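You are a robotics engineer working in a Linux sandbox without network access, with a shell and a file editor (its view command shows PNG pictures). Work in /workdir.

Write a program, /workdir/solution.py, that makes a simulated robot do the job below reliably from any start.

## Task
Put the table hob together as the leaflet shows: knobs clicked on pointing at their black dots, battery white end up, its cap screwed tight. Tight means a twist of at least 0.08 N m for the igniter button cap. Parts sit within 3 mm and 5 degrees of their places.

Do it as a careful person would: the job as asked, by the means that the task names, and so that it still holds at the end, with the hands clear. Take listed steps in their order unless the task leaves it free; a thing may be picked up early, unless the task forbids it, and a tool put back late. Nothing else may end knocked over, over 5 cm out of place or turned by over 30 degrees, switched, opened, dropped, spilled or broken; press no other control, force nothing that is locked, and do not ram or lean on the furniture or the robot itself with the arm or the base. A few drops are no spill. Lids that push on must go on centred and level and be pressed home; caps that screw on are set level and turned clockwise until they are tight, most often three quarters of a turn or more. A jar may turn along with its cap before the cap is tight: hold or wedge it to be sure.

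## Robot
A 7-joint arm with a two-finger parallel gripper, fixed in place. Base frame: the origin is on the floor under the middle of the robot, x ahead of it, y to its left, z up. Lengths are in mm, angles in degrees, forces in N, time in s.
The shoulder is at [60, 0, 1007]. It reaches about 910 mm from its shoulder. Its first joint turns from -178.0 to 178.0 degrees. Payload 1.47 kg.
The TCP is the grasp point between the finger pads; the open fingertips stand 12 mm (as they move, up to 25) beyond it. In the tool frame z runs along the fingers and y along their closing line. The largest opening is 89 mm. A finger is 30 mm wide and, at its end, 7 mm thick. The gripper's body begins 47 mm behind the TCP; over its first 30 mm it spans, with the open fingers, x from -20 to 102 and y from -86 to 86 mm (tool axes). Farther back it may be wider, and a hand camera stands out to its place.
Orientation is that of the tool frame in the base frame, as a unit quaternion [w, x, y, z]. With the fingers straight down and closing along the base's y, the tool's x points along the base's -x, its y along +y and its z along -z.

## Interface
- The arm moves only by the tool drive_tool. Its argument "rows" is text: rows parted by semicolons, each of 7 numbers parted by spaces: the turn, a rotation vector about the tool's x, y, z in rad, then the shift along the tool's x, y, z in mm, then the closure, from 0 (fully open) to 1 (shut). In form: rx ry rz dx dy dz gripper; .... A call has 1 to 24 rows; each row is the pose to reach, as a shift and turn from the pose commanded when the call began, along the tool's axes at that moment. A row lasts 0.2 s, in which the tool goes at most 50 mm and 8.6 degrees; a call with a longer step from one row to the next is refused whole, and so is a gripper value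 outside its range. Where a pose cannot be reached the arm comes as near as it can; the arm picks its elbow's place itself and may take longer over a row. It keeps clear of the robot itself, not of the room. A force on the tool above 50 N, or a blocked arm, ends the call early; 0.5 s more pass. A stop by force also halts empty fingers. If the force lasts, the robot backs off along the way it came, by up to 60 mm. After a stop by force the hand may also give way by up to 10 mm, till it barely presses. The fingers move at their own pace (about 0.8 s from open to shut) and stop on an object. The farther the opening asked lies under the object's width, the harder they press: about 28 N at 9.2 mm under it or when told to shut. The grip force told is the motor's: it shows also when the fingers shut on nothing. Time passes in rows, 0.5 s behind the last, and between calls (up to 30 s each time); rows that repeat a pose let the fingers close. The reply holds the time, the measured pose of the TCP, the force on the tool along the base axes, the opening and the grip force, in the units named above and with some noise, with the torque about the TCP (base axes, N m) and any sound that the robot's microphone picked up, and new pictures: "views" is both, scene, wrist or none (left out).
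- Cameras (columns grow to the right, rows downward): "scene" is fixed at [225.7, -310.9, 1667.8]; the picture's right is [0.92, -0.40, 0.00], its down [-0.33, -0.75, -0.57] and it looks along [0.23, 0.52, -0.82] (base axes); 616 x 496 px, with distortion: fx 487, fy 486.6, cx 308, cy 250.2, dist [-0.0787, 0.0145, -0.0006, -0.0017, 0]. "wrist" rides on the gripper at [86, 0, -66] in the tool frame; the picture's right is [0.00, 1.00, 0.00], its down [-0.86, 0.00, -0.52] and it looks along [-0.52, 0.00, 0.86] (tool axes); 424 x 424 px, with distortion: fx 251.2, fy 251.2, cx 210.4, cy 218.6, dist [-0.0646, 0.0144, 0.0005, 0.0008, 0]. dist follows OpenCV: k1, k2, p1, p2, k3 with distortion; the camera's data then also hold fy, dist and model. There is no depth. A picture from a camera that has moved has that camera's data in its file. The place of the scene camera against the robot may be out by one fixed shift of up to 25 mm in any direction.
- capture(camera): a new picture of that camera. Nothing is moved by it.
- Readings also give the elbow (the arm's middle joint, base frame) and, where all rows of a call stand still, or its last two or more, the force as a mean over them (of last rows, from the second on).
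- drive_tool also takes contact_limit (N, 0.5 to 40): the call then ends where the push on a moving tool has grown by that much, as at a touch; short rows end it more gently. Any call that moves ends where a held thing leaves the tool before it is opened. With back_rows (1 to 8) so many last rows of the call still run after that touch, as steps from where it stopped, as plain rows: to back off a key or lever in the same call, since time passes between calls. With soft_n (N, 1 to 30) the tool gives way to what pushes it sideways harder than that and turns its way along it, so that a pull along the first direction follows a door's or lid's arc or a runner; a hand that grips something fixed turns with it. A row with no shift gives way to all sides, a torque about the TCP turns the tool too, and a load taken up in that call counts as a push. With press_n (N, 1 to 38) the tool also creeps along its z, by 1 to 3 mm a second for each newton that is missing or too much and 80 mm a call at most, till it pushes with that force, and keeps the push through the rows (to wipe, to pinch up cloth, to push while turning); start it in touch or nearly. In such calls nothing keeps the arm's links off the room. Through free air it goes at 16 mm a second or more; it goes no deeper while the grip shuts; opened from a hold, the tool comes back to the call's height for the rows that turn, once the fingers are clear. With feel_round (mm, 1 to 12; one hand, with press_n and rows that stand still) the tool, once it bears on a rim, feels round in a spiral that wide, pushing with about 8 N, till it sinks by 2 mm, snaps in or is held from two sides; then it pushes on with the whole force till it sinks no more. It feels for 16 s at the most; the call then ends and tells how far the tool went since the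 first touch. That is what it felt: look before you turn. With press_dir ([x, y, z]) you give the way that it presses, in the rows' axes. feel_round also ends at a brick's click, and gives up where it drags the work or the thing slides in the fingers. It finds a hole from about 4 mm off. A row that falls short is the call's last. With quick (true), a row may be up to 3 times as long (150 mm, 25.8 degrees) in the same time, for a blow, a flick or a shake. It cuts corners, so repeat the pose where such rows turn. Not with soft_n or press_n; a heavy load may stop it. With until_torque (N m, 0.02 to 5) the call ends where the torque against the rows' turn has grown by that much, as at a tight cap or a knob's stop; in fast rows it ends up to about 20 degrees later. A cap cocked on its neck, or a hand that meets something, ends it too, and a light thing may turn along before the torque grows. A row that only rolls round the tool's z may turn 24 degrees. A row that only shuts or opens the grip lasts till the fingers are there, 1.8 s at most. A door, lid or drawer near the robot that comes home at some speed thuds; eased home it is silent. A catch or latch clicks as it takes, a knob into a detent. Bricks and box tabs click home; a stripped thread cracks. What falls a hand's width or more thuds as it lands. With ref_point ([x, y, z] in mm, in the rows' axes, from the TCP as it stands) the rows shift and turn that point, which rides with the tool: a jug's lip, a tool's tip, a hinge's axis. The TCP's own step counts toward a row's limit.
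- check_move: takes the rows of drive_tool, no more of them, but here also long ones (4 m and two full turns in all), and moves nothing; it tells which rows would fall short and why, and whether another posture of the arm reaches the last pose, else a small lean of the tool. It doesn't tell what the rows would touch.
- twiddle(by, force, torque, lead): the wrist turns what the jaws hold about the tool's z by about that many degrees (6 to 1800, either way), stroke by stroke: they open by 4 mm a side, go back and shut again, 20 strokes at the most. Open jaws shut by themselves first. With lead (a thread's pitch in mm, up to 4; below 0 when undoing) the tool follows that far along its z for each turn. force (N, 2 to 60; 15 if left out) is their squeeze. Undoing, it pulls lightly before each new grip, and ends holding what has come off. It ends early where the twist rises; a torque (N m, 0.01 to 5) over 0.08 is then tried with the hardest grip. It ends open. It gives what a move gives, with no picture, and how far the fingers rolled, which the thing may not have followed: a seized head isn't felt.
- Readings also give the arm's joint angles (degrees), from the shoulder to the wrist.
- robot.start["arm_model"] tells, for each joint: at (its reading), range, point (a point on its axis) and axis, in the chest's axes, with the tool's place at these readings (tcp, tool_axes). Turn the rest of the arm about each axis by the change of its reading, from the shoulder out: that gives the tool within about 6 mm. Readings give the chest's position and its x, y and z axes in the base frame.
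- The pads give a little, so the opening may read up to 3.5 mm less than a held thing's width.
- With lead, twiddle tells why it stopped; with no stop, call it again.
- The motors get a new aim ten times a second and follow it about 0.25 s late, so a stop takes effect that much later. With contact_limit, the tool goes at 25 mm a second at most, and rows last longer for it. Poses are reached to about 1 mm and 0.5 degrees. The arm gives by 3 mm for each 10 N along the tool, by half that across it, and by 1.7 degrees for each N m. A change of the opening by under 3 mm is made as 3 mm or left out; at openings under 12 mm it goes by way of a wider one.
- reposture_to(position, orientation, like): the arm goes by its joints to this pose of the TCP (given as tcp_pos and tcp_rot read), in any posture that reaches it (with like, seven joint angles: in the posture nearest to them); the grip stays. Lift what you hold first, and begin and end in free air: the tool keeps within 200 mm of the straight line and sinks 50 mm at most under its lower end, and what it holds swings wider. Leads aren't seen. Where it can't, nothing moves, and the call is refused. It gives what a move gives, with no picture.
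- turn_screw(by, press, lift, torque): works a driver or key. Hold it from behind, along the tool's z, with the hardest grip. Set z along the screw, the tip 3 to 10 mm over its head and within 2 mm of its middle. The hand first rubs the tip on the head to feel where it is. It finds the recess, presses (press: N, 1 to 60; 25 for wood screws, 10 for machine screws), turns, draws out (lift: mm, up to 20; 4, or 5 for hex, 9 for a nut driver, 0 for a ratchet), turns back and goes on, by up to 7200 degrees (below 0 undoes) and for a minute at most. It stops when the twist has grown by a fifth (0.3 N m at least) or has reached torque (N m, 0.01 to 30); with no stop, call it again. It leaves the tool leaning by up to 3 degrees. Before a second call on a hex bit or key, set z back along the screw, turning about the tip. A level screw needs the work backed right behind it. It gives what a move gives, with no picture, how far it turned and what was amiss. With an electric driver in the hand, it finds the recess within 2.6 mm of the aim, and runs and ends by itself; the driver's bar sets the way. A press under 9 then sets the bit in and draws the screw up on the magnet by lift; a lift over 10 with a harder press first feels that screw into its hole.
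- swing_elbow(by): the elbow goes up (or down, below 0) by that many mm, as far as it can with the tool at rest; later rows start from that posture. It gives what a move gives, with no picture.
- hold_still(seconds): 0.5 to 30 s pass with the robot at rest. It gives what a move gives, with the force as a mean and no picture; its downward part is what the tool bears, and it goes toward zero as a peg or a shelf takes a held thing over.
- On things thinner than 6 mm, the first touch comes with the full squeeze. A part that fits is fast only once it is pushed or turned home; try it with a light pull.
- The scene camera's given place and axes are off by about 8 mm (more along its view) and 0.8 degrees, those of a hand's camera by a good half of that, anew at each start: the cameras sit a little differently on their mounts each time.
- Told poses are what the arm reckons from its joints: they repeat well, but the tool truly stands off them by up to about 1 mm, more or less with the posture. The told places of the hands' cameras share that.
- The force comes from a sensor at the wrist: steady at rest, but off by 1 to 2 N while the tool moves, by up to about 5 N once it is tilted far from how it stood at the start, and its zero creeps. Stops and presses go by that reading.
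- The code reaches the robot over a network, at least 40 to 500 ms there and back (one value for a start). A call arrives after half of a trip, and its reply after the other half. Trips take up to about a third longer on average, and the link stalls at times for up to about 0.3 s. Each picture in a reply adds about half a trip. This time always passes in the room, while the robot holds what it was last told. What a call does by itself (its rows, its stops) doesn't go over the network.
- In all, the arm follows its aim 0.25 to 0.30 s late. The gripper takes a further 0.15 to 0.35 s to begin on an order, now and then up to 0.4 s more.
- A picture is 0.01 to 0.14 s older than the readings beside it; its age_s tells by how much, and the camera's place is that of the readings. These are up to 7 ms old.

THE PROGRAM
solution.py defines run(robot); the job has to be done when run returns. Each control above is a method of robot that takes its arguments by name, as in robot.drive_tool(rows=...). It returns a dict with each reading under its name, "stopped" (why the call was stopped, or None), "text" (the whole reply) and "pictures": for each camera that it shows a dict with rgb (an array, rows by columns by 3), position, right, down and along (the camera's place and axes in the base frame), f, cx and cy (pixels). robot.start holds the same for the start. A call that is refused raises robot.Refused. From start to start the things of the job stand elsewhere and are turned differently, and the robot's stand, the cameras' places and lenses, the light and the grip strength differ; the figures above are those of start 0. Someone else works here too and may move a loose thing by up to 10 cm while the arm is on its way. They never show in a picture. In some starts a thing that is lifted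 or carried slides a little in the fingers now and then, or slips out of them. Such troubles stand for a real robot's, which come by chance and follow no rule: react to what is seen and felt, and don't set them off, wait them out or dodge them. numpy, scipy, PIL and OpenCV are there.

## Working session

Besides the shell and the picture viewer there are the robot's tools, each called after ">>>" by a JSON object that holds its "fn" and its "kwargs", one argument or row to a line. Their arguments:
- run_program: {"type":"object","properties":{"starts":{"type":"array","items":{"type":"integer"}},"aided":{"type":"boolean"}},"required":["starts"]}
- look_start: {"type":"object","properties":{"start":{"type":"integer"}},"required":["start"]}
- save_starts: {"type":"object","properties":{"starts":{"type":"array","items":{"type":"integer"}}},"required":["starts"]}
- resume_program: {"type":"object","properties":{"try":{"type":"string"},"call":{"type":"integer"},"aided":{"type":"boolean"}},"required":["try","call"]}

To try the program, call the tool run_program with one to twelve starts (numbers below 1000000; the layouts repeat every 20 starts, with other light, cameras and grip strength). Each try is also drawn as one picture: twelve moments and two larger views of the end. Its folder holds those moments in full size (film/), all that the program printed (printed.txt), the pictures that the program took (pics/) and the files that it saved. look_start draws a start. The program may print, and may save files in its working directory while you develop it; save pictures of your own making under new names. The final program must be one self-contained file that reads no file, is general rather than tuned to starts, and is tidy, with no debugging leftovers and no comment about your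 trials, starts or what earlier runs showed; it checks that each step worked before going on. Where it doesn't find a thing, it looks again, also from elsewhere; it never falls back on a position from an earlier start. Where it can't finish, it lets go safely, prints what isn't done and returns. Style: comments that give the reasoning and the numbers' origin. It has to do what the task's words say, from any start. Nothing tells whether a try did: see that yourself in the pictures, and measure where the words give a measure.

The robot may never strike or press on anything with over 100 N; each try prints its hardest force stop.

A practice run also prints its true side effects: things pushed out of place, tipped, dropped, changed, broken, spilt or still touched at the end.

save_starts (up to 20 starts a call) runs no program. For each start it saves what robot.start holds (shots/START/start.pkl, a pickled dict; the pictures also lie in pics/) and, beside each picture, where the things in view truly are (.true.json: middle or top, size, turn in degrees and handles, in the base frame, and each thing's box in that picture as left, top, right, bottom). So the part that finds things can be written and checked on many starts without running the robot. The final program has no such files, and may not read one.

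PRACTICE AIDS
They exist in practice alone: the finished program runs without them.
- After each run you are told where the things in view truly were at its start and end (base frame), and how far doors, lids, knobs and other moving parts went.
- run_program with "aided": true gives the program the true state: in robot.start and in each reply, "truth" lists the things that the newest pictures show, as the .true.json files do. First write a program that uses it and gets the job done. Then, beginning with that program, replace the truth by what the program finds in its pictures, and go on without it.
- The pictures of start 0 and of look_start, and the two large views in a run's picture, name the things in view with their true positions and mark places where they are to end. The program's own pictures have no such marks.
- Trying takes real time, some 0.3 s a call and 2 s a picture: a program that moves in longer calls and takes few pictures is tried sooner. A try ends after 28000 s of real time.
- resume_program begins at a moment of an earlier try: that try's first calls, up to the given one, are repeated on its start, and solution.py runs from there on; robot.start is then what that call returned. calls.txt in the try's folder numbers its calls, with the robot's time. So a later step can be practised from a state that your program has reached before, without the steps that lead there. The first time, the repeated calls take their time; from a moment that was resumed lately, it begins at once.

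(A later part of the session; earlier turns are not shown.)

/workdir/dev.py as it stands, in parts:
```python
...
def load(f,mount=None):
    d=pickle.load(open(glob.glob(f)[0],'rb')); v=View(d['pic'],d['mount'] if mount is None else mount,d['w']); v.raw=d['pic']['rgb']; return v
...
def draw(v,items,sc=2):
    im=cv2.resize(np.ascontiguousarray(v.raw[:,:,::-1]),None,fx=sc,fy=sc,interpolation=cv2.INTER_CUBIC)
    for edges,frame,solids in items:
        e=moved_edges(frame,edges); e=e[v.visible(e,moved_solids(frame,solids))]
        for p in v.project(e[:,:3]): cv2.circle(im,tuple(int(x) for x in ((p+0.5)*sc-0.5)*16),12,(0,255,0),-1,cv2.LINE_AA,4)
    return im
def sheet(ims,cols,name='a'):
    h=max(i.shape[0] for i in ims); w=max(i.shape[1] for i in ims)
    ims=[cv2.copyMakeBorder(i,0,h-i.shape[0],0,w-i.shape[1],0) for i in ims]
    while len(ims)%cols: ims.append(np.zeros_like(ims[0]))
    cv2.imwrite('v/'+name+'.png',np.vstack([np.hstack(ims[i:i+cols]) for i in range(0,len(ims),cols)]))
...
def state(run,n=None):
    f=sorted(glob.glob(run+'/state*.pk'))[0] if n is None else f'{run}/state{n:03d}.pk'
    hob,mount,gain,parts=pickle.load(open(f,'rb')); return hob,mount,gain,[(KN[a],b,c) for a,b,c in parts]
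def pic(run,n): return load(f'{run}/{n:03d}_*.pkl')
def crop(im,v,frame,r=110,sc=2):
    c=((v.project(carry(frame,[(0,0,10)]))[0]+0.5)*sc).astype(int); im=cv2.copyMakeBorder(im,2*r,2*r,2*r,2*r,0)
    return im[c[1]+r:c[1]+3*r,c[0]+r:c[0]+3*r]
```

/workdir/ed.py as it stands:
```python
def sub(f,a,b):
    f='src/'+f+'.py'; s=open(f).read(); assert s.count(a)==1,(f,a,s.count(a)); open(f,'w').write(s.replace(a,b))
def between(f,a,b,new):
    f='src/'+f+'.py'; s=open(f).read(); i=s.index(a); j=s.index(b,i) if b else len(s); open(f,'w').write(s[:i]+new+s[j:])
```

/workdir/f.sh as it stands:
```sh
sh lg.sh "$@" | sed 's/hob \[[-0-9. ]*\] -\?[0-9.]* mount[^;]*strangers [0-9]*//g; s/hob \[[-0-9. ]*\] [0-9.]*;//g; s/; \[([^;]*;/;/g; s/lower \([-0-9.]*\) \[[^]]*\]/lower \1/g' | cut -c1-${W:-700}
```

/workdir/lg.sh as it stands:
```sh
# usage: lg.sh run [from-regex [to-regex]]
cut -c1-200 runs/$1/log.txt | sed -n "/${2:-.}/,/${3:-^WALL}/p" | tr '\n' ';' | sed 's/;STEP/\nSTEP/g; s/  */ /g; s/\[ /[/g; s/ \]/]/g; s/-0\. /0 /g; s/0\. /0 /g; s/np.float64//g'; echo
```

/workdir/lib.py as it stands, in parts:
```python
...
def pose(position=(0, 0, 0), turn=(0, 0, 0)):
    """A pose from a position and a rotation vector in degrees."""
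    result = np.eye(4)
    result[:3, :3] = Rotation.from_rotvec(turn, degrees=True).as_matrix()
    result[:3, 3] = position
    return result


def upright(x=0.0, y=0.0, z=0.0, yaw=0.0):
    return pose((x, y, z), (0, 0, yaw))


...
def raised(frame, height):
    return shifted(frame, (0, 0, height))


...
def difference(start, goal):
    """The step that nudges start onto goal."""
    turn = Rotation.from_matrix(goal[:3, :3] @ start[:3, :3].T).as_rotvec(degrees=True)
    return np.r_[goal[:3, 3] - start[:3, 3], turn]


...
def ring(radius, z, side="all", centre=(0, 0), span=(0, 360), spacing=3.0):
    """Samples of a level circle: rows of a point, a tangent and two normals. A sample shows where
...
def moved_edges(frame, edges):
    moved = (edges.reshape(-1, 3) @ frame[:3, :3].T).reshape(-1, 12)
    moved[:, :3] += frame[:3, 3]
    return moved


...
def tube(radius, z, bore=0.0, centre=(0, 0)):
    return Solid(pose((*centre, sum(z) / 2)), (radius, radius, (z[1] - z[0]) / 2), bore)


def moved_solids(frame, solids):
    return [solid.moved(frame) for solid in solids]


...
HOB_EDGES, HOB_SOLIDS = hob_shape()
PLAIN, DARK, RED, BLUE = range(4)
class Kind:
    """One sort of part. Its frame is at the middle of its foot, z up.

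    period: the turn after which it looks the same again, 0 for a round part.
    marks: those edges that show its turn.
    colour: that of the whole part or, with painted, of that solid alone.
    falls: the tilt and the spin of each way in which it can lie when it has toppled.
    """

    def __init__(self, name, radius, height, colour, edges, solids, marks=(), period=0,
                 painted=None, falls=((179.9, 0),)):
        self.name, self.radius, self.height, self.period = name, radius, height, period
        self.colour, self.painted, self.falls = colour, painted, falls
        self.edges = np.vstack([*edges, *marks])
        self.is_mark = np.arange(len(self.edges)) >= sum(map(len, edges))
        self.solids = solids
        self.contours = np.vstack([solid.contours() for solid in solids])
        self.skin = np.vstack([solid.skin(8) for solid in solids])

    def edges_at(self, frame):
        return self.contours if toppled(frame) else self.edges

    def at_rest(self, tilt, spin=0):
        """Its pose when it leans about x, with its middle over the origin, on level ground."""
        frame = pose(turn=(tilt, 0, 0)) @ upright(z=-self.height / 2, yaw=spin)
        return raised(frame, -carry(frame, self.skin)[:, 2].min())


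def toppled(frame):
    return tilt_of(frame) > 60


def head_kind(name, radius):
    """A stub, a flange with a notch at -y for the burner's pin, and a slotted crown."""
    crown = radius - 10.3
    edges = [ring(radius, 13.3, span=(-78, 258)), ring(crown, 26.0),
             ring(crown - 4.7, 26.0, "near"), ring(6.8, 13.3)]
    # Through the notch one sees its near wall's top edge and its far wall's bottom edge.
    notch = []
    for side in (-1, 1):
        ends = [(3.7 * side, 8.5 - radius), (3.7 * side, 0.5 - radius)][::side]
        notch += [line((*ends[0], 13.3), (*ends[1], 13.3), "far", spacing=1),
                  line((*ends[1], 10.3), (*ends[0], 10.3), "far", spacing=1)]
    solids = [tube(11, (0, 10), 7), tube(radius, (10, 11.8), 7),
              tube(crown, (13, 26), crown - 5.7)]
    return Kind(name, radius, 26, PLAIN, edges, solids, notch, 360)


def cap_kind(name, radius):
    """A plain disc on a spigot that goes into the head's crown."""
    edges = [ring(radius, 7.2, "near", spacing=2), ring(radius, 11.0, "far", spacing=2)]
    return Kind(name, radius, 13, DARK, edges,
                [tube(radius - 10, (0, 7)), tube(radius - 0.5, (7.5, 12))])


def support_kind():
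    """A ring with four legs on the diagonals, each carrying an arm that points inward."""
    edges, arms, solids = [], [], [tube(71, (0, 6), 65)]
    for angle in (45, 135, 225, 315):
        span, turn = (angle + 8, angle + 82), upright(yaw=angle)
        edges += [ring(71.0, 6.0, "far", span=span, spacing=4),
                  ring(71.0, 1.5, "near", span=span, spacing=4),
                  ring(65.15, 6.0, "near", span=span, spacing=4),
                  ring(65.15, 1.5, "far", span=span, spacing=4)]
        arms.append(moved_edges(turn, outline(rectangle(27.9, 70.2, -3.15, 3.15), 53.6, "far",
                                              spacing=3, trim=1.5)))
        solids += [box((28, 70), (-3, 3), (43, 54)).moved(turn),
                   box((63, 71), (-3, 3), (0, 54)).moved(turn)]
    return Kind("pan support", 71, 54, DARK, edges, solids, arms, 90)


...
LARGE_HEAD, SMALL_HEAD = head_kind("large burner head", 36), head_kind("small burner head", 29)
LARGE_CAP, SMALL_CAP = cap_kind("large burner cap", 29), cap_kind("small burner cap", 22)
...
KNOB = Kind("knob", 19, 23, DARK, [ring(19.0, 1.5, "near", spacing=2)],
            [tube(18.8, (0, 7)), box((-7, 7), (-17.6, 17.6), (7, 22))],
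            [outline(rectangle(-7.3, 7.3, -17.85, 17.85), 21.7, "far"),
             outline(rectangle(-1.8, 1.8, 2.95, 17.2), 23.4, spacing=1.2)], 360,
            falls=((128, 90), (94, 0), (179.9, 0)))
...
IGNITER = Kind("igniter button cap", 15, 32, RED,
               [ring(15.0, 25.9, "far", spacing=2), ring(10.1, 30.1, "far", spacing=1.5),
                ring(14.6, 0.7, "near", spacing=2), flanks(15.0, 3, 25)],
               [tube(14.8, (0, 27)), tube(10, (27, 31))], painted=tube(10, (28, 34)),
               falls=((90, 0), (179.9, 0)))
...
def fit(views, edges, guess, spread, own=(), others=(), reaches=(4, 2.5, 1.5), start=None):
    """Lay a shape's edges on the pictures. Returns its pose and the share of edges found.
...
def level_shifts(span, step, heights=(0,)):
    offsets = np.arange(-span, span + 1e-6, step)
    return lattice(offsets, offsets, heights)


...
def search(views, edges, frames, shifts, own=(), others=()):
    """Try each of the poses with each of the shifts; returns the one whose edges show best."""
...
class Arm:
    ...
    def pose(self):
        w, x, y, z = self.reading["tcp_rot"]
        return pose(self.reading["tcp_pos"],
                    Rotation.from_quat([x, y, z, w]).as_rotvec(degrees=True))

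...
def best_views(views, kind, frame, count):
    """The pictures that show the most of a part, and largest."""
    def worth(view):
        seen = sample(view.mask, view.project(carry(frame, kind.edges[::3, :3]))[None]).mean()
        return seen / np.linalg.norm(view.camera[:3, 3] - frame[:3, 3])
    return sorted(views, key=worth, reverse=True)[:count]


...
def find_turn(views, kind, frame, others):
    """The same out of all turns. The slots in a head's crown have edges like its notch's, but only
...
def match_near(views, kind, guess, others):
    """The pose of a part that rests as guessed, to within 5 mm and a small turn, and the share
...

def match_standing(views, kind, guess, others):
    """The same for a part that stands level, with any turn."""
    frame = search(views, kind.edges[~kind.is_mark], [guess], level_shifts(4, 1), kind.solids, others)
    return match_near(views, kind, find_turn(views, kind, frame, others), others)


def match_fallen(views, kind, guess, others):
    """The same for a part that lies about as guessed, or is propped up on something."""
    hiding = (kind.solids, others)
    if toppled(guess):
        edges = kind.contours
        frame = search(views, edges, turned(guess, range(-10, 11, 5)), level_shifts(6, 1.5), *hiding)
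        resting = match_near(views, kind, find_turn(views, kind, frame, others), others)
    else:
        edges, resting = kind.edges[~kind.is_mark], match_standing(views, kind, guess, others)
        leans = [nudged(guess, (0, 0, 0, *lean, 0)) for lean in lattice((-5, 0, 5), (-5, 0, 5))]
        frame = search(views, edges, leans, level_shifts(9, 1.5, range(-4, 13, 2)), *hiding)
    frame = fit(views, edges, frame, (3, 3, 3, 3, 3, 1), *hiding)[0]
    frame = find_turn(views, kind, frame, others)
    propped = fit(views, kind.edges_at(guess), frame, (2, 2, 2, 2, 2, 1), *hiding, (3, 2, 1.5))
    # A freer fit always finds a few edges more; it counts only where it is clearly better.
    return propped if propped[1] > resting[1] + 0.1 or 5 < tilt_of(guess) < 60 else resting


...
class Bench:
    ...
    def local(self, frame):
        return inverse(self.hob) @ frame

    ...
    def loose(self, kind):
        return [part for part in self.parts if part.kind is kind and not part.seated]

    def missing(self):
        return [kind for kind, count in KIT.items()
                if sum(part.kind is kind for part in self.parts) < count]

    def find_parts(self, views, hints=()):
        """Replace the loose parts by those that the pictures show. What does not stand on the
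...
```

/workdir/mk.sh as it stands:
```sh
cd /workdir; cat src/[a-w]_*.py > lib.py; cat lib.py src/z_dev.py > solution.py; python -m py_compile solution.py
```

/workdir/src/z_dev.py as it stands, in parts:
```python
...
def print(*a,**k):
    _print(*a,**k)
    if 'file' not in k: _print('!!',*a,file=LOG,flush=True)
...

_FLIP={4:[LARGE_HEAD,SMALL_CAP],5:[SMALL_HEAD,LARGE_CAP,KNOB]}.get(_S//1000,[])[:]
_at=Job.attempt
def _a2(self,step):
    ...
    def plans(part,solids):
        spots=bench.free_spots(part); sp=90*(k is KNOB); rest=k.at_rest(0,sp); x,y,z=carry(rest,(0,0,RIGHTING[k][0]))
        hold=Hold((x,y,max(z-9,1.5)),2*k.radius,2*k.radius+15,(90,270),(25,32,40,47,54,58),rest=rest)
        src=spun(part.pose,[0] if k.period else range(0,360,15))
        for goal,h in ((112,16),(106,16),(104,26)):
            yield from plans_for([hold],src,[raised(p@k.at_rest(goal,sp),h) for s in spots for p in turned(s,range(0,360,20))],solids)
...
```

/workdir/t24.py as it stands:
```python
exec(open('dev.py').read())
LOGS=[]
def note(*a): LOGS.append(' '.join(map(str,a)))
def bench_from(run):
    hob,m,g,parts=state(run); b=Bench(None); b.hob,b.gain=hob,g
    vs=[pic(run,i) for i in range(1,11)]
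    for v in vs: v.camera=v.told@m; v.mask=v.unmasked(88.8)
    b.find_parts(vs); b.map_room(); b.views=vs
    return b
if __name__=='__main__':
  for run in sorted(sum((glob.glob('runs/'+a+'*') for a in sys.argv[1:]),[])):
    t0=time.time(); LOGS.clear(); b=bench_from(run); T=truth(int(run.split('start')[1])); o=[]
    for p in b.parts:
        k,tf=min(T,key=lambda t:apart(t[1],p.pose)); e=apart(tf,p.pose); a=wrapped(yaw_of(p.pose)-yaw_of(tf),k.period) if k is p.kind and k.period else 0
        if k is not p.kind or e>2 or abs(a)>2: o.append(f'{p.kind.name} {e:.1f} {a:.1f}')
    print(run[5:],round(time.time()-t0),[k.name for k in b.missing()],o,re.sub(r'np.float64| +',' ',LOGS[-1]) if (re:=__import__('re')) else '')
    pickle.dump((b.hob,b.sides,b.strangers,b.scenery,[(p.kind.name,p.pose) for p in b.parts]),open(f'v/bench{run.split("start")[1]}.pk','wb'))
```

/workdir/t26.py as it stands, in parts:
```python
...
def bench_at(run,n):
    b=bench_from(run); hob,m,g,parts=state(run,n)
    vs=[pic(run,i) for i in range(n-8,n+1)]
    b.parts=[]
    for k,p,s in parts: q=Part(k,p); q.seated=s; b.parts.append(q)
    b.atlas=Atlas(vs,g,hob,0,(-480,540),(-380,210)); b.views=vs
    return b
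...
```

```bash
cd /workdir && for r in 4000 4001 4011; do echo == $r; W=600 sh f.sh 025_start$r "STEP small burner cap 0" "STEP small burner cap 3\|STEP left pan" | sed 's/sweep [-A-Za-z0-9]*;/s/g' | head -4; done; for r in 5002 5003 5004; do echo == $r; W=700 sh f.sh 025_start$r "STEP small burner head 0" "STEP large burner cap 3\|STEP small burner cap" | sed 's/sweep [-A-Za-z0-9]*;/s/g' | head -7; done
```

```text
== 4000
STEP small burner cap 0 217.3;plan 2.6 [(-129, 32, 259), (44, 72, 313)] 0 104;DROP flip small burner cap True;[26] look [-0.8 -0.4 0.] 0.82 60 89;gripped 43.5 -90 32;lower -3.0 False
STEP small burner cap 1 261.8;PARTS 35  missing [];plan 12.0 [(24, 0, 413), (-4, 0, 515)] 0 0;[36] look [-0.7 0.5 0.] 1.0 60 89;gripped 44.0 0 0;[37] held [-0.5 0 -0.1 0 0 -0.] 0.92;lower 0.5 True;[38] confirm [1. 0.] 1.0 0
STEP left pan support 0 334.5;
== 4001
STEP small burner cap 0 224.3;plan 0.5 [(-104, 32, 224), (-32, 72, 257)] 0 104;DROP flip small burner cap True;[26] look [0.4 -1.4 0.] 0.66 60 89;gripped 43.7 -90 32;lower -2.8 False
STEP small burner cap 1 273.8;fallen small burner cap 1.4 1.0 [340 -270 -4.] 1;PARTS 35  missing [];!! small burner cap: the hand cannot take it as it lies
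STEP small burner cap 2 322.9;fallen small burner cap 1.4 1.0 [339. -270 -4.] 2;PARTS 44  missing [];!! small burner cap: the hand cannot take it as it lies
STEP small burner cap 3 371.9;
== 4011
STEP small burner cap 0 204.8;plan 1.6 [(-66, 32, 286), (65, 72, 349)] 0 104;DROP flip small burner cap True;[26] look [-0.5 -0.7 0.] 0.76 60 89;gripped 43.2 -90 32;lower -3.2 False
STEP small burner cap 1 242.7;fallen small burner cap 1.4 1.0 [-208. -188. -5.] 0;PARTS 35  missing [];!! small burner cap: the hand cannot take it as it lies
STEP small burner cap 2 283.3;fallen small burner cap 1.4 1.0 [-208. -188. -4.] 0;PARTS 44  missing [];!! small burner cap: the hand cannot take it as it lies
STEP small burner cap 3 329.1;
== 5002
STEP small burner head 0 140.7;ssplan -10.9 [(-34, 58, 242), (-5, 48, 525)] 0 106;DROP flip small burner head True;[20] look [0 0.2 0.9] 0.96 60 89;gripped 58.0 90 58;lower -3.5 False
STEP small burner head 1 179.0;fallen small burner head 1.14 0.88 [275. -218. 28.] 177;PARTS 29  missing [];plan -5.2 [(-47, 37, 474), (22, 70, 327)] 177 70;[30] look [-1.1 0.2 0.] 0.6 60 89;gripped 58.0 32 37;lower -3.0 False
STEP small burner head 2 274.5;PARTS 39  missing [];plan 9.6 [(-74, 0, 395), (164, 0, 551)] 0 0;[40] look [-0.1 0 -1.1] 0.98 60 89;gripped 36.8 107 0;[41] marks 0.8 0.8 0.0 0.1;held [-0.4 -0.2 0.4 0 0.1 0.9] 0.82;lower 0.2 True;[42] confirm [0.6 0.7] 0.95 3
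STEP large burner cap 0 363.5;ssplan -1.5 [(121, 32, 290), (-10, 74, 282)] 0 106;DROP flip large burner cap True;[43] look [0.3 1.1 0.] 0.75 60 89;gripped 57.7 -90 32;lower -2.0 False
STEP large burner cap 1 401.2;PARTS 52  missing [];plan 12.0 [(0, 0, 337), (2, 0, 580)] 0 0;[53] look [0.4 -0.7 0.] 0.57 60 89;gripped 58.0 0 0;[54] held [-1.3 -0.8 -3.1 -0.1 -0.3 0.] 0.9;[55] held [-0.6 -0.2 -0.5 -0.2 0.2 0.] 0.92;lower 2.4 True;lower 2.4 True;[56] held [0 0 0 -0.1 0.2 0.] 0.9;set [0.4 2.5 0.2 0.];feel None;lower 2.1 True;[57] held [-3.3 -0.9 -0.5 0.9 -3.6 -0.] 0.93;set [4.3 1.6 3.4 0.];[58] held [-0.3 -0.1 -0.3 -0.1 0.2 -0.] 0.96;lower 1.4 True;lower 1.4 True;[59] held [-1.3 -0.3 -1.6 0 -0.5 0.] 0.87;set [1.3 -0.3 0.6 0.];[60] confirm [1.5 0.] 0.8 0
STEP small burner cap 0 503.9;
== 5003
STEP small burner head 0 199.7;plan -1.6 [(-155, 32, 170), (-51, 74, 322)] 0 106;DROP flip small burner head True;[30] look [0.7 0.1 0.] 0.84 60 89;gripped 58.0 -90 32;lower -3.2 False
STEP small burner head 1 235.3;fallen small burner head 1.06 0.79 [260 -90 26.] 180;PARTS 39  missing [];plan 3.9 [(77, 32, 395), (-39, 72, 254)] 180 76;[40] look [-0.2 4. 0.] 0.58 60 89;gripped 57.6 -76 32;SLIP at [406.5, -117.9, 800.4] 329.2;!! small burner head: it slipped out
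STEP small burner head 2 329.2;fallen large burner cap 1.18 0.83 [-115. -169. 0.] 0;PARTS 49  missing [];plan 9.5 [(-70, 0, 260), (-156, 0, 456)] 0 0;[50] look [0.3 -0.2 0.8] 0.92 60 89;gripped 36.9 73 0;[51] marks 0.4 0.45 -0.0 0.0;held [0.3 -0.3 0.2 -0.1 0 -0.3] 0.63;lower -0.1 True;[52] confirm [0.5 0.1] 0.71 3
STEP large burner cap 0 419.9;plan -1.5 [(-110, 32, 319), (43, 74, 279)] 0 106;DROP flip large burner cap True;[53] look [1.1 0 0.] 0.69 60 89;gripped 57.2 -90 32;lower -3.2 False
STEP large burner cap 1 458.4;fallen large burner cap 1.39 1.0 [-115. -221. -5.] 2;PARTS 62  missing [];!! large burner cap: the hand cannot take it as it lies
STEP large burner cap 2 493.8;fallen large burner cap 1.23 0.85 [-115. -222. -5.] 3;PARTS 71  missing [];!! large burner cap: the hand cannot take it as it lies
STEP large burner cap 3 537.7;
== 5004
STEP small burner head 0 187.7;DROP flip small burner head False;plan 10.1 [(122, 0, 277), (153, 0, 460)] 0 0;[21] look [0.4 0.1 -0.6] 0.92 60 89;gripped 36.8 107 0;[22] marks 0.8 0.8 0.0 0.0;held [0.1 -0.6 0.8 0 -0.1 1.4] 0.83;lower 0.8 True;[23] confirm [0.9 0.3] 0.86 3
STEP large burner cap 0 223.9;plan -1.4 [(-97, 32, 234), (-35, 74, 298)] 0 106;DROP flip large burner cap True;[24] look [0 -2.1 0.] 0.66 60 89;gripped 57.6 -90 32;lower -3.1 False
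STEP large burner cap 1 276.8;PARTS 33 hob [5.549e+02 -6.000e-01 7.390e+02] -90.1 mount [-4.6 4.4 -10.7 -0.3 0.4 0.2] sides ((-387.0), (540.0)) strangers 3 missing [];plan 12.0 [(5, 0, 324), (-5, 0, 461)] 0 0;[34] look [-0.5 -1.6 0.] 0.45 60 89;!! large burner cap: it is not where it was seen
STEP large burner cap 2 347.2;PARTS 43 hob [5.549e+02 -6.000e-01 7.390e+02] -90.1 mount [-4.6 4.4 -10.7 -0.3 0.4 0.2] sides ((-387.0), (540.0)) strangers 3 missing [];plan 12.0 [(5, 0, 323), (-5, 0, 461)] 0 0;[44] look [0.2 -1.6 0.] 0.46 60 89;!! large burner cap: it is not where it was seen
STEP large burner cap 3 410.8;
```

```bash
cd /workdir && sed -n 30,45p dev.py; cat > t35.py <<'EOF'
exec(open('dev.py').read())
def note(*a): pass
for run in sorted(sum((glob.glob('runs/'+a+'*') for a in sys.argv[1:]),[])):
    o=[]
    for f in sorted(glob.glob(run+'/state*'))[:5]:
        n=int(f[-6:-3]); hob,m,g,parts=state(run,n); vs=None
        for k,p,s in parts:
            if k in (LARGE_CAP,SMALL_CAP) and not s:
                vs=vs or [load(glob.glob(f'{run}/{i:03d}_*.pkl')[0],m) for i in range(n-8,n+1)]
                hid=moved_solids(hob,HOB_SOLIDS)+[x for kk,pp,ss in parts if pp is not p for x in moved_solids(pp,kk.solids)]
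                q=upright(*p[:2,3],hob[2,3]); r=[]
                for cnt in (3,6):
                    fr,sh=fit(best_views(vs,k,q,cnt),k.edges,raised(q,-2.5),(3,3,4,0,0,0),k.solids,hid); r.append(f'{fr[2,3]-hob[2,3]:.1f}')
                o.append(f"{n}{k.name[0]}:"+'/'.join(r))
    print(run[5:],*o,flush=True)
EOF
python t35.py 025 023_start5004 022 2>&1 | cut -c1-260
```

```text
def state(run,n=None):
    f=sorted(glob.glob(run+'/state*.pk'))[0] if n is None else f'{run}/state{n:03d}.pk'
    hob,mount,gain,parts=pickle.load(open(f,'rb')); return hob,mount,gain,[(KN[a],b,c) for a,b,c in parts]
def pic(run,n): return load(f'{run}/{n:03d}_*.pkl')
def crop(im,v,frame,r=110,sc=2):
    c=((v.project(carry(frame,[(0,0,10)]))[0]+0.5)*sc).astype(int); im=cv2.copyMakeBorder(im,2*r,2*r,2*r,2*r,0)
    return im[c[1]+r:c[1]+3*r,c[0]+r:c[0]+3*r]
022_start21 10s:0.0/-0.1 10l:-0.2/-0.1
022_start24 10s:-0.7/-0.8 10l:-0.2/-0.4
022_start28 10l:-0.9/-1.0 10s:-0.0/-0.6
022_start29 10l:-0.6/-0.3 10s:-0.4/0.0 30s:0.1/-0.2 30l:0.2/0.0
022_start30 10s:0.4/0.3 10l:0.5/0.0
022_start31 10s:0.3/0.0 10l:0.5/0.0 26s:0.3/0.1 26l:1.0/0.4 36s:0.6/0.0 36l:0.4/-0.1 46l:0.9/0.2 46s:0.9/0.3 56l:1.2/0.3 56s:0.3/0.3
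022_start32 10s:0.8/-0.0 10l:0.1/0.0
022_start33 10l:0.0/-0.2 10s:-0.4/-0.3 20l:0.5/0.1 20s:0.1/0.1
022_start34 11s:1.6/0.2 11l:0.4/0.1
022_start36 10s:-0.2/0.1 10l:0.2/0.2
022_start37 10s:0.7/0.3 10l:0.6/0.1
022_start39 10s:0.5/-0.1 10l:0.8/-0.2
023_start5004 10l:0.3/0.2 10s:0.4/0.2 32s:0.2/0.1 32l:-5.2/-5.2 41s:-0.4/-0.2 41l:-5.5/-5.2 50s:0.1/0.1 50l:-5.6/-5.5 59s:-0.3/-0.0 59l:-4.8/-5.1
025_start4000 10s:-0.7/-0.9 10l:-0.9/-1.0 35s:-1.0/-1.0
025_start4001 10s:0.2/-0.1 10l:0.1/0.0 35s:-3.9/-3.9 44s:-4.0/-4.0 53s:-4.4/-4.4 62s:-4.1/-4.1
025_start4011 10s:-0.7/-0.1 10l:0.3/-0.5 35s:-4.6/-4.9 44s:-4.3/-4.6 53s:-4.5/-4.8 62s:-4.6/-4.8
025_start5002 10s:0.0/-0.3 10l:0.7/-0.1 29s:-0.1/-0.4 29l:-0.2/-0.1 39s:0.3/0.2 39l:0.6/0.3 52s:0.4/-0.1 52l:-4.9/-4.9
025_start5003 10s:0.9/0.5 10l:-0.0/-0.1 23s:-1.0/-0.4 23l:-1.0/-0.4 39s:-0.7/-0.3 39l:-0.6/-0.5 49s:-0.5/-0.3 49l:-0.6/-0.4 62s:-0.8/-0.4 62l:-5.1/-4.8
025_start5004 10s:0.6/0.2 10l:0.5/0.2 33s:-0.2/0.0 33l:-4.5/-4.5 43s:0.0/-0.2 43l:-4.8/-4.8 53s:0.1/0.3 53l:-4.2/-4.2 63s:-0.7/-0.1 63l:-4.5/-4.5
```

```bash
cd /workdir && python - <<'EOF'
exec(open('ed.py').read())
sub('b_model','''    falls: the tilt and the spin of each way in which it can lie when it has toppled.
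    """

    def __init__(self, name, radius, height, colour, edges, solids, marks=(), period=0,
                 painted=None, falls=((179.9, 0),)):''','''    falls: the tilt and the spin of each way in which it can lie when it has toppled.
    contours: the edges to look for then, if not the outlines of its solids.
    """

    def __init__(self, name, radius, height, colour, edges, solids, marks=(), period=0,
                 painted=None, falls=((179.9, 0),), contours=()):''')
sub('b_model','''np.vstack([solid.contours() for solid in solids])''','''np.vstack(contours or [solid.contours() for solid in solids])''')
between('b_model','def cap_kind(','def support_kind','''def cap_kind(name, radius):
    """A domed disc on a spigot that goes into the head's crown. It is black all over, so only the
    disc's rim shows, either way up."""
    edges = [ring(radius, 7.2, "near", spacing=2), ring(radius, 11.0, "far", spacing=2)]
    solids = [tube(radius - 10, (0, 7)), tube(radius - 0.5, (7.5, 12)), tube(radius - 8, (12, 13.2))]
    mirror = pose((0, 0, 7.2 + 11.0), (180, 0, 0))
    return Kind(name, radius, 13, DARK, edges, solids,
                contours=[moved_edges(mirror, rim) for rim in edges])


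''')
between('f_parts','def match_standing(','def match_fallen','''def match_standing(views, kind, guess, others):
    """The same for a part that stands level, with any turn."""
    hiding = (kind.solids, others)
    frame = search(views, kind.edges[~kind.is_mark], [guess], level_shifts(4, 1), *hiding)
    if kind in (LARGE_CAP, SMALL_CAP):
        # Upside down, a cap looks like an upright one that has sunk 5 mm into the ground.
        sunk = fit(views, kind.edges, raised(frame, -2.5), (3, 3, 4, 0, 0, 0), *hiding)[0]
        if sunk[2, 3] < guess[2, 3] - 2.5:
            frame = upright(*sunk[:2, 3], guess[2, 3]) @ kind.at_rest(*kind.falls[0])
    return match_near(views, kind, find_turn(views, kind, frame, others), others)


''')
EOF
sh mk.sh; cat > t36.py <<'EOF'
exec(open('t26.py').read().split("if __name__=='__main__':\n  for run,kind")[0])
def note(*a): pass
for run,n in (('025_start4001',35),('025_start4011',35),('025_start5002',52),('025_start5003',62),('025_start5004',33),('025_start4000',35)):
    b=bench_at('runs/'+run,n); b.find_parts(b.views)
    print(run,[(p.kind.name,txt(b.local(p.pose))) for p in b.parts if 'burner cap' in p.kind.name and not p.seated],[k.name for k in b.missing()])
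run='runs/025_start5003'; hob,m,g,parts=state(run,39); v=pic(run,40); P=[p for k,p,s in parts if k is SMALL_HEAD][0]
f,s=match_near([v],SMALL_HEAD,P,[]); print(s,txt(f),txt(P))
a=draw(v,[(SMALL_HEAD.contours,f,SMALL_HEAD.solids)]); b_=draw(v,[])
run='runs/025_start5002'; hob,m,g,parts=state(run,29); v2=pic(run,30); P2=[p for k,p,s in parts if k is SMALL_HEAD][0]
f2,s=match_near([v2],SMALL_HEAD,P2,[]); print(s,txt(f2),txt(P2))
sheet([crop(a,v,f,150),crop(b_,v,f,150),crop(draw(v2,[(SMALL_HEAD.contours,f2,SMALL_HEAD.solids)]),v2,f2,150),crop(draw(v2,[]),v2,f2,150)],4)
EOF
python t36.py;  W=900 sh f.sh 025_start5002 "STEP left knob 0" "STEP igniter" | sed 's/sweep [-A-Za-z0-9]*;/s/g'
```

```text
025_start4001 [('small burner cap', '(340.0,-270.3,13.2 yaw 89.9 tilt 179.9)')] []
025_start4011 [('small burner cap', '(-208.6,-188.6,13.2 yaw 90.1 tilt 179.9)')] []
025_start5002 [('large burner cap', '(307.7,-239.8,13.2 yaw 90.0 tilt 179.9)'), ('small burner cap', '(56.6,-224.3,0.0 yaw 0.0 tilt 0.0)')] []
025_start5003 [('large burner cap', '(-114.6,-221.3,13.2 yaw 90.1 tilt 179.9)'), ('small burner cap', '(142.5,-167.1,0.0 yaw -0.0 tilt 0.0)')] []
025_start5004 [('large burner cap', '(328.3,-267.8,13.2 yaw 90.1 tilt 179.9)'), ('small burner cap', '(44.4,-205.5,0.0 yaw -0.0 tilt 0.0)')] []
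025_start4000 [('small burner cap', '(-106.1,-165.7,0.0 yaw -0.0 tilt 0.0)')] []
0.584 (464.6,-105.7,765.6 yaw -152.1 tilt 179.9) (464.8,-109.7,765.6 yaw -152.1 tilt 179.9)
0.624 (436.7,-175.2,768.0 yaw -144.0 tilt 176.9) (437.8,-175.4,768.0 yaw -144.0 tilt 176.9)
STEP left knob 0 598.0;plan -14.3 [(-144, 58, 544), (31, 46, 487)] 0 104;DROP flip knob True;[71] look [0.1 0.4 0.1] 0.93 60 89;!! left knob: the fingers met something on their way down
STEP left knob 1 619.0;PARTS 80  missing [];plan 11.2 [(-5, 0, 370), (15, 0, 464)] 0 0;[81] look [-0.2 0.1 0.2] 0.88 60 89;gripped 13.9 -90 0;[82] marks 0.85 0.85 -0.1 -0.1;held [0.1 0.3 0 0.1 0.3 -0.3] 0.91;lower -0.3 True;HEARD snap 695.0;push 22 [-0.4, -0.9, -0.3];[83] confirm [0.2 0.1] 0.93 3
STEP right knob 0 699.8;plan 12.0 [(-53, 0, 315), (7, 0, 450)] 0 0;[84] look [-0.1 0 -0.1] 0.94 60 89;gripped 13.9 -90 0;[85] marks 1.0 1.0 -0.0 -0.0;held [0.8 -0.2 -3.5 0 0.3 -0.2] 0.98;[86] marks 1.0 1.0 -0.0 -0.0;held [-0.1 0 0 0 0.2 -0.] 1.0;lower 0.3 True;HEARD snap 728.4;push 22 [1.5, -0.7, 0.9];[87] confirm [0.1 0.] 0.96 3
STEP battery 0 733.0;plan 7.4 [(0, 0, 363), (-4, 0, 447)] 0 0;[88] look [-0.3 0.1 0.] 0.9 60 89;gripped 13.9 0 0;SLIP at [488.6, 125.9, 880.4] 749.8;!! battery: it slipped out
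STEP battery 1 749.8;fallen battery 1.35 0.94 [-88. -200 7.] 90;PARTS 97  missing [];plan 11.6 [(14, 0, 392), (-54, 0, 368)] 90 90;[98] look [-0.1 -0.1 -0.2] 0.86 60 89;gripped 13.9 90 0;lower -0.2 True
STEP battery 2 826.2;fallen battery 1.36 0.92 [-61. -200 7.] 90;PARTS 107  missing [];plan 5.3 [(-54, 25, 443), (1, 65, 290)] 90 0;[108] look [-0.5 -0.7 -0.4] 0.89 60 89;gripped 13.9 90 25;lower -0.6 True
STEP battery 3 913.0;PARTS 117  missing [];plan 7.4 [(-4, 0, 419), (-4, 0, 447)] 0 0;[118] look [-0.1 0.1 0.] 0.98 60 89;gripped 13.9 0 0;[119] held [0.2 -0.5 -0.6 -0.1 0 0.] 0.98;[120] held [0 -0.1 -0.1 -0.1 -0.1 0.] 0.93;lower -3.5 False;[121] confirm [1.5 0.] 1.0 0
STEP igniter button cap 0 992.4;
```

View /workdir/v/a.png

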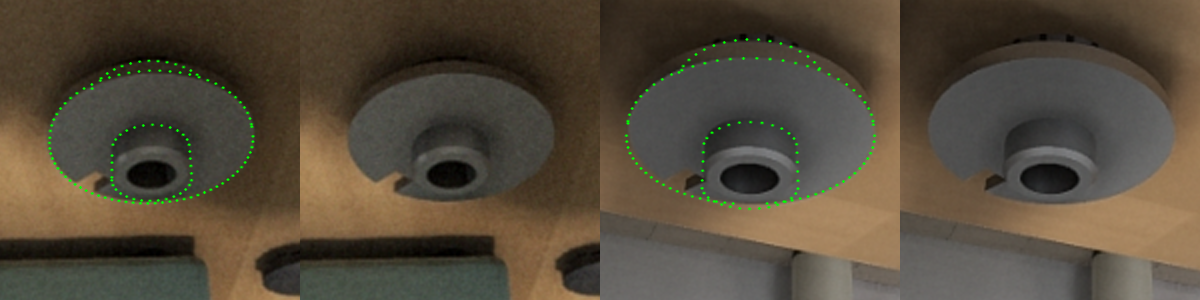

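```bash
cd /workdir && python - <<'EOF'
exec(open('ed.py').read())
sub('b_model','''    contours: the edges to look for then, if not the outlines of its solids.
''','''    underside: its edges when it lies upside down, with heights from the ground. Without these,
    a toppled part is known by the outlines of its solids.
''')
sub('b_model','''falls=((179.9, 0),), contours=()):''','''falls=((179.9, 0),), underside=()):''')
sub('b_model','''        self.contours = np.vstack(contours or [solid.contours() for solid in solids])
''','''        over = pose((0, 0, height), (180, 0, 0))
        self.contours = np.vstack([moved_edges(over, rim) for rim in underside]
                                  or [solid.contours() for solid in solids])
''')
sub('b_model','''    mirror = pose((0, 0, 7.2 + 11.0), (180, 0, 0))
    return Kind(name, radius, 13, DARK, edges, solids,
                contours=[moved_edges(mirror, rim) for rim in edges])
''','''    underside = [ring(radius, 2.2, "near", spacing=2), ring(radius, 6.0, "far", spacing=2)]
    return Kind(name, radius, 13.2, DARK, edges, solids, underside=underside)
''')
sub('b_model','''    return Kind(name, radius, 26, PLAIN, edges, solids, notch, 360)
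''','''    underside = [ring(radius, 15.7, span=(102, 438)), ring(radius, 12.7, "near"),
                 ring(6.8, 26.0, spacing=1.5)]
    return Kind(name, radius, 26, PLAIN, edges, solids, notch, 360, underside=underside)
''')
EOF
sh mk.sh; cat > t36.py <<'EOF'
exec(open('t26.py').read().split("if __name__=='__main__':\n  for run,kind")[0])
def note(*a):
    if a[0]=='fallen': print(*a)
ims=[]
for run,n,K in (('025_start5003',39,SMALL_HEAD),('025_start5002',29,SMALL_HEAD),('022_start31',36,LARGE_HEAD),('025_start4001',35,SMALL_CAP)):
    b=bench_at('runs/'+run,n); b.parts=[p for p in b.parts if p.kind is not K]; b.find_parts(b.views); P=b.loose(K)[0].pose
    print(run,txt(P),[k.name for k in b.missing()])
    v=pic('runs/'+run,n+1) if K is SMALL_HEAD else best_views(b.views,K,P,1)[0]
    f,s=match_near([v],K,P,[]); print(round(s,2),txt(f)); ims.append(crop(draw(v,[(np.vstack([K.contours,ring(1,10.3,centre=(0,4-K.radius))*[1,1,1,1,1,1,0,0,0,0,0,0]]),f,K.solids[:1])]),v,f,150))
sheet(ims,4)
EOF
python t36.py
```

```text
fallen small burner head 1.12 0.85 [260. -90.  26.] 180
025_start5003 (464.9,-109.7,765.6 yaw -112.1 tilt 179.9) []
0.6 (464.6,-107.5,765.6 yaw -112.1 tilt 179.9)
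fallen small burner head 1.11 0.85 [ 275. -218.   26.] 180
025_start5002 (437.9,-175.3,766.0 yaw 136.0 tilt 179.9) []
0.56 (436.9,-175.0,766.0 yaw 136.0 tilt 179.9)
fallen large burner head 1.17 0.94 [ 278. -138.   26.] 180
022_start31 (416.9,-178.6,765.5 yaw -84.0 tilt 179.9) []
1.0 (416.9,-178.5,765.5 yaw -84.0 tilt 179.9)
025_start4001 (285.5,-290.0,752.7 yaw 0.0 tilt 179.9) []
1.0 (285.6,-290.0,752.7 yaw 0.0 tilt 179.9)
```

View /workdir/v/a.png

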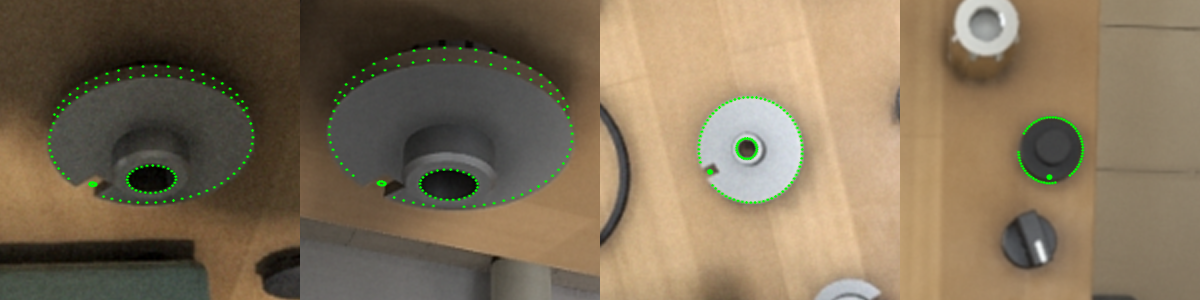

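```bash
cd /workdir && cat > t37.py <<'EOF'
exec(open('dev.py').read())
def note(*a): pass
for run,n,xy,yaw in (('runs/025_start5003',39,(464.9,-109.7),0),('runs/025_start5002',29,(437.9,-175.3),0)):
    hob=state(run,n)[0]; v=pic(run,n+1); vs=[load(glob.glob(f'{run}/{i:03d}_*.pkl')[0]) for i in range(n-8,n+1)]; g=upright(*xy,hob[2,3]); vs=best_views(vs,SMALL_HEAD,g,4)
    for name,e in (('top',ring(29,15.7,spacing=1.5)),('top28.5',ring(28.5,15.7,spacing=1.5)),('near',ring(29,12.7,'near',spacing=1.5)),('bore',ring(6.8,26,spacing=1))):
        for V in ([v],vs):
            f=search(V,e,[g],level_shifts(3,0.5,range(-3,4))); f,s=fit(V,e,f,(3,3,3,0,0,0),reaches=(2,1.5)); print(name,len(V),difference(g,f)[:3].round(1),round(s,2),end='; ')
        print()
EOF
python t37.py
```

```text
top 1 [-0.2  1.   1.9] 0.94; top 4 [-0.   0.4  2. ] 0.98; 
top28.5 1 [-0.2 -1.   3.4] 0.94; top28.5 4 [-0.3  0.5  2.4] 0.95; 
near 1 [-0.2  1.1  4.8] 1.0; near 4 [ 0.4 -0.8  3.3] 0.98; 
bore 1 [-0.2  1.   0.7] 1.0; bore 4 [-0.1  0.4  0.9] 1.0; 
top 1 [-0.3  0.6  1.7] 0.95; top 4 [0.3 0.4 1.7] 0.98; 
top28.5 1 [1.4 1.3 3. ] 0.95; top28.5 4 [0.6 0.7 2.4] 0.97; 
near 1 [-0.3  0.6  4.7] 1.0; near 4 [0.3 0.3 4.3] 0.99; 
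bore 1 [0.5 0.9 1. ] 1.0; bore 4 [0.3 0.4 0.4] 1.0; 
```

```bash
cd /workdir && python - <<'EOF'
exec(open('ed.py').read())
sub('b_model','''    underside = [ring(radius, 15.7, span=(102, 438)), ring(radius, 12.7, "near"),
                 ring(6.8, 26.0, spacing=1.5)]
''','''    underside = [ring(radius, 17.4, span=(102, 438)), ring(6.8, 26.7, spacing=1.5)]
''')
sub('z_dev',"_FLIP={4:[LARGE_HEAD,SMALL_CAP],5:[SMALL_HEAD,LARGE_CAP,KNOB]}","_FLIP={4:[LARGE_HEAD,SMALL_CAP,IGNITER],5:[SMALL_HEAD,LARGE_CAP,KNOB]}")
sub('z_dev',"(112,16),(106,16),(104,26)","(150,0),(130,8),(112,16),(106,16),(104,26)")
EOF
sh mk.sh; python t36.py
```

```text
fallen small burner head 1.27 1.0 [259. -90.  26.] 180
025_start5003 (464.9,-109.4,765.6 yaw -152.1 tilt 179.9) []
0.99 (464.7,-108.6,765.6 yaw -152.1 tilt 179.9)
fallen small burner head 1.26 1.0 [ 274. -217.   26.] 180
025_start5002 (438.3,-174.8,766.0 yaw 123.0 tilt 179.9) []
1.0 (437.7,-174.6,766.0 yaw 123.0 tilt 179.9)
fallen large burner head 1.23 1.0 [ 278. -138.   26.] 180
022_start31 (416.8,-178.2,765.5 yaw -84.0 tilt 179.9) []
1.0 (416.6,-178.3,765.5 yaw -84.0 tilt 179.9)
025_start4001 (285.5,-290.0,752.7 yaw 0.0 tilt 179.9) []
1.0 (285.6,-290.0,752.7 yaw 0.0 tilt 179.9)
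```

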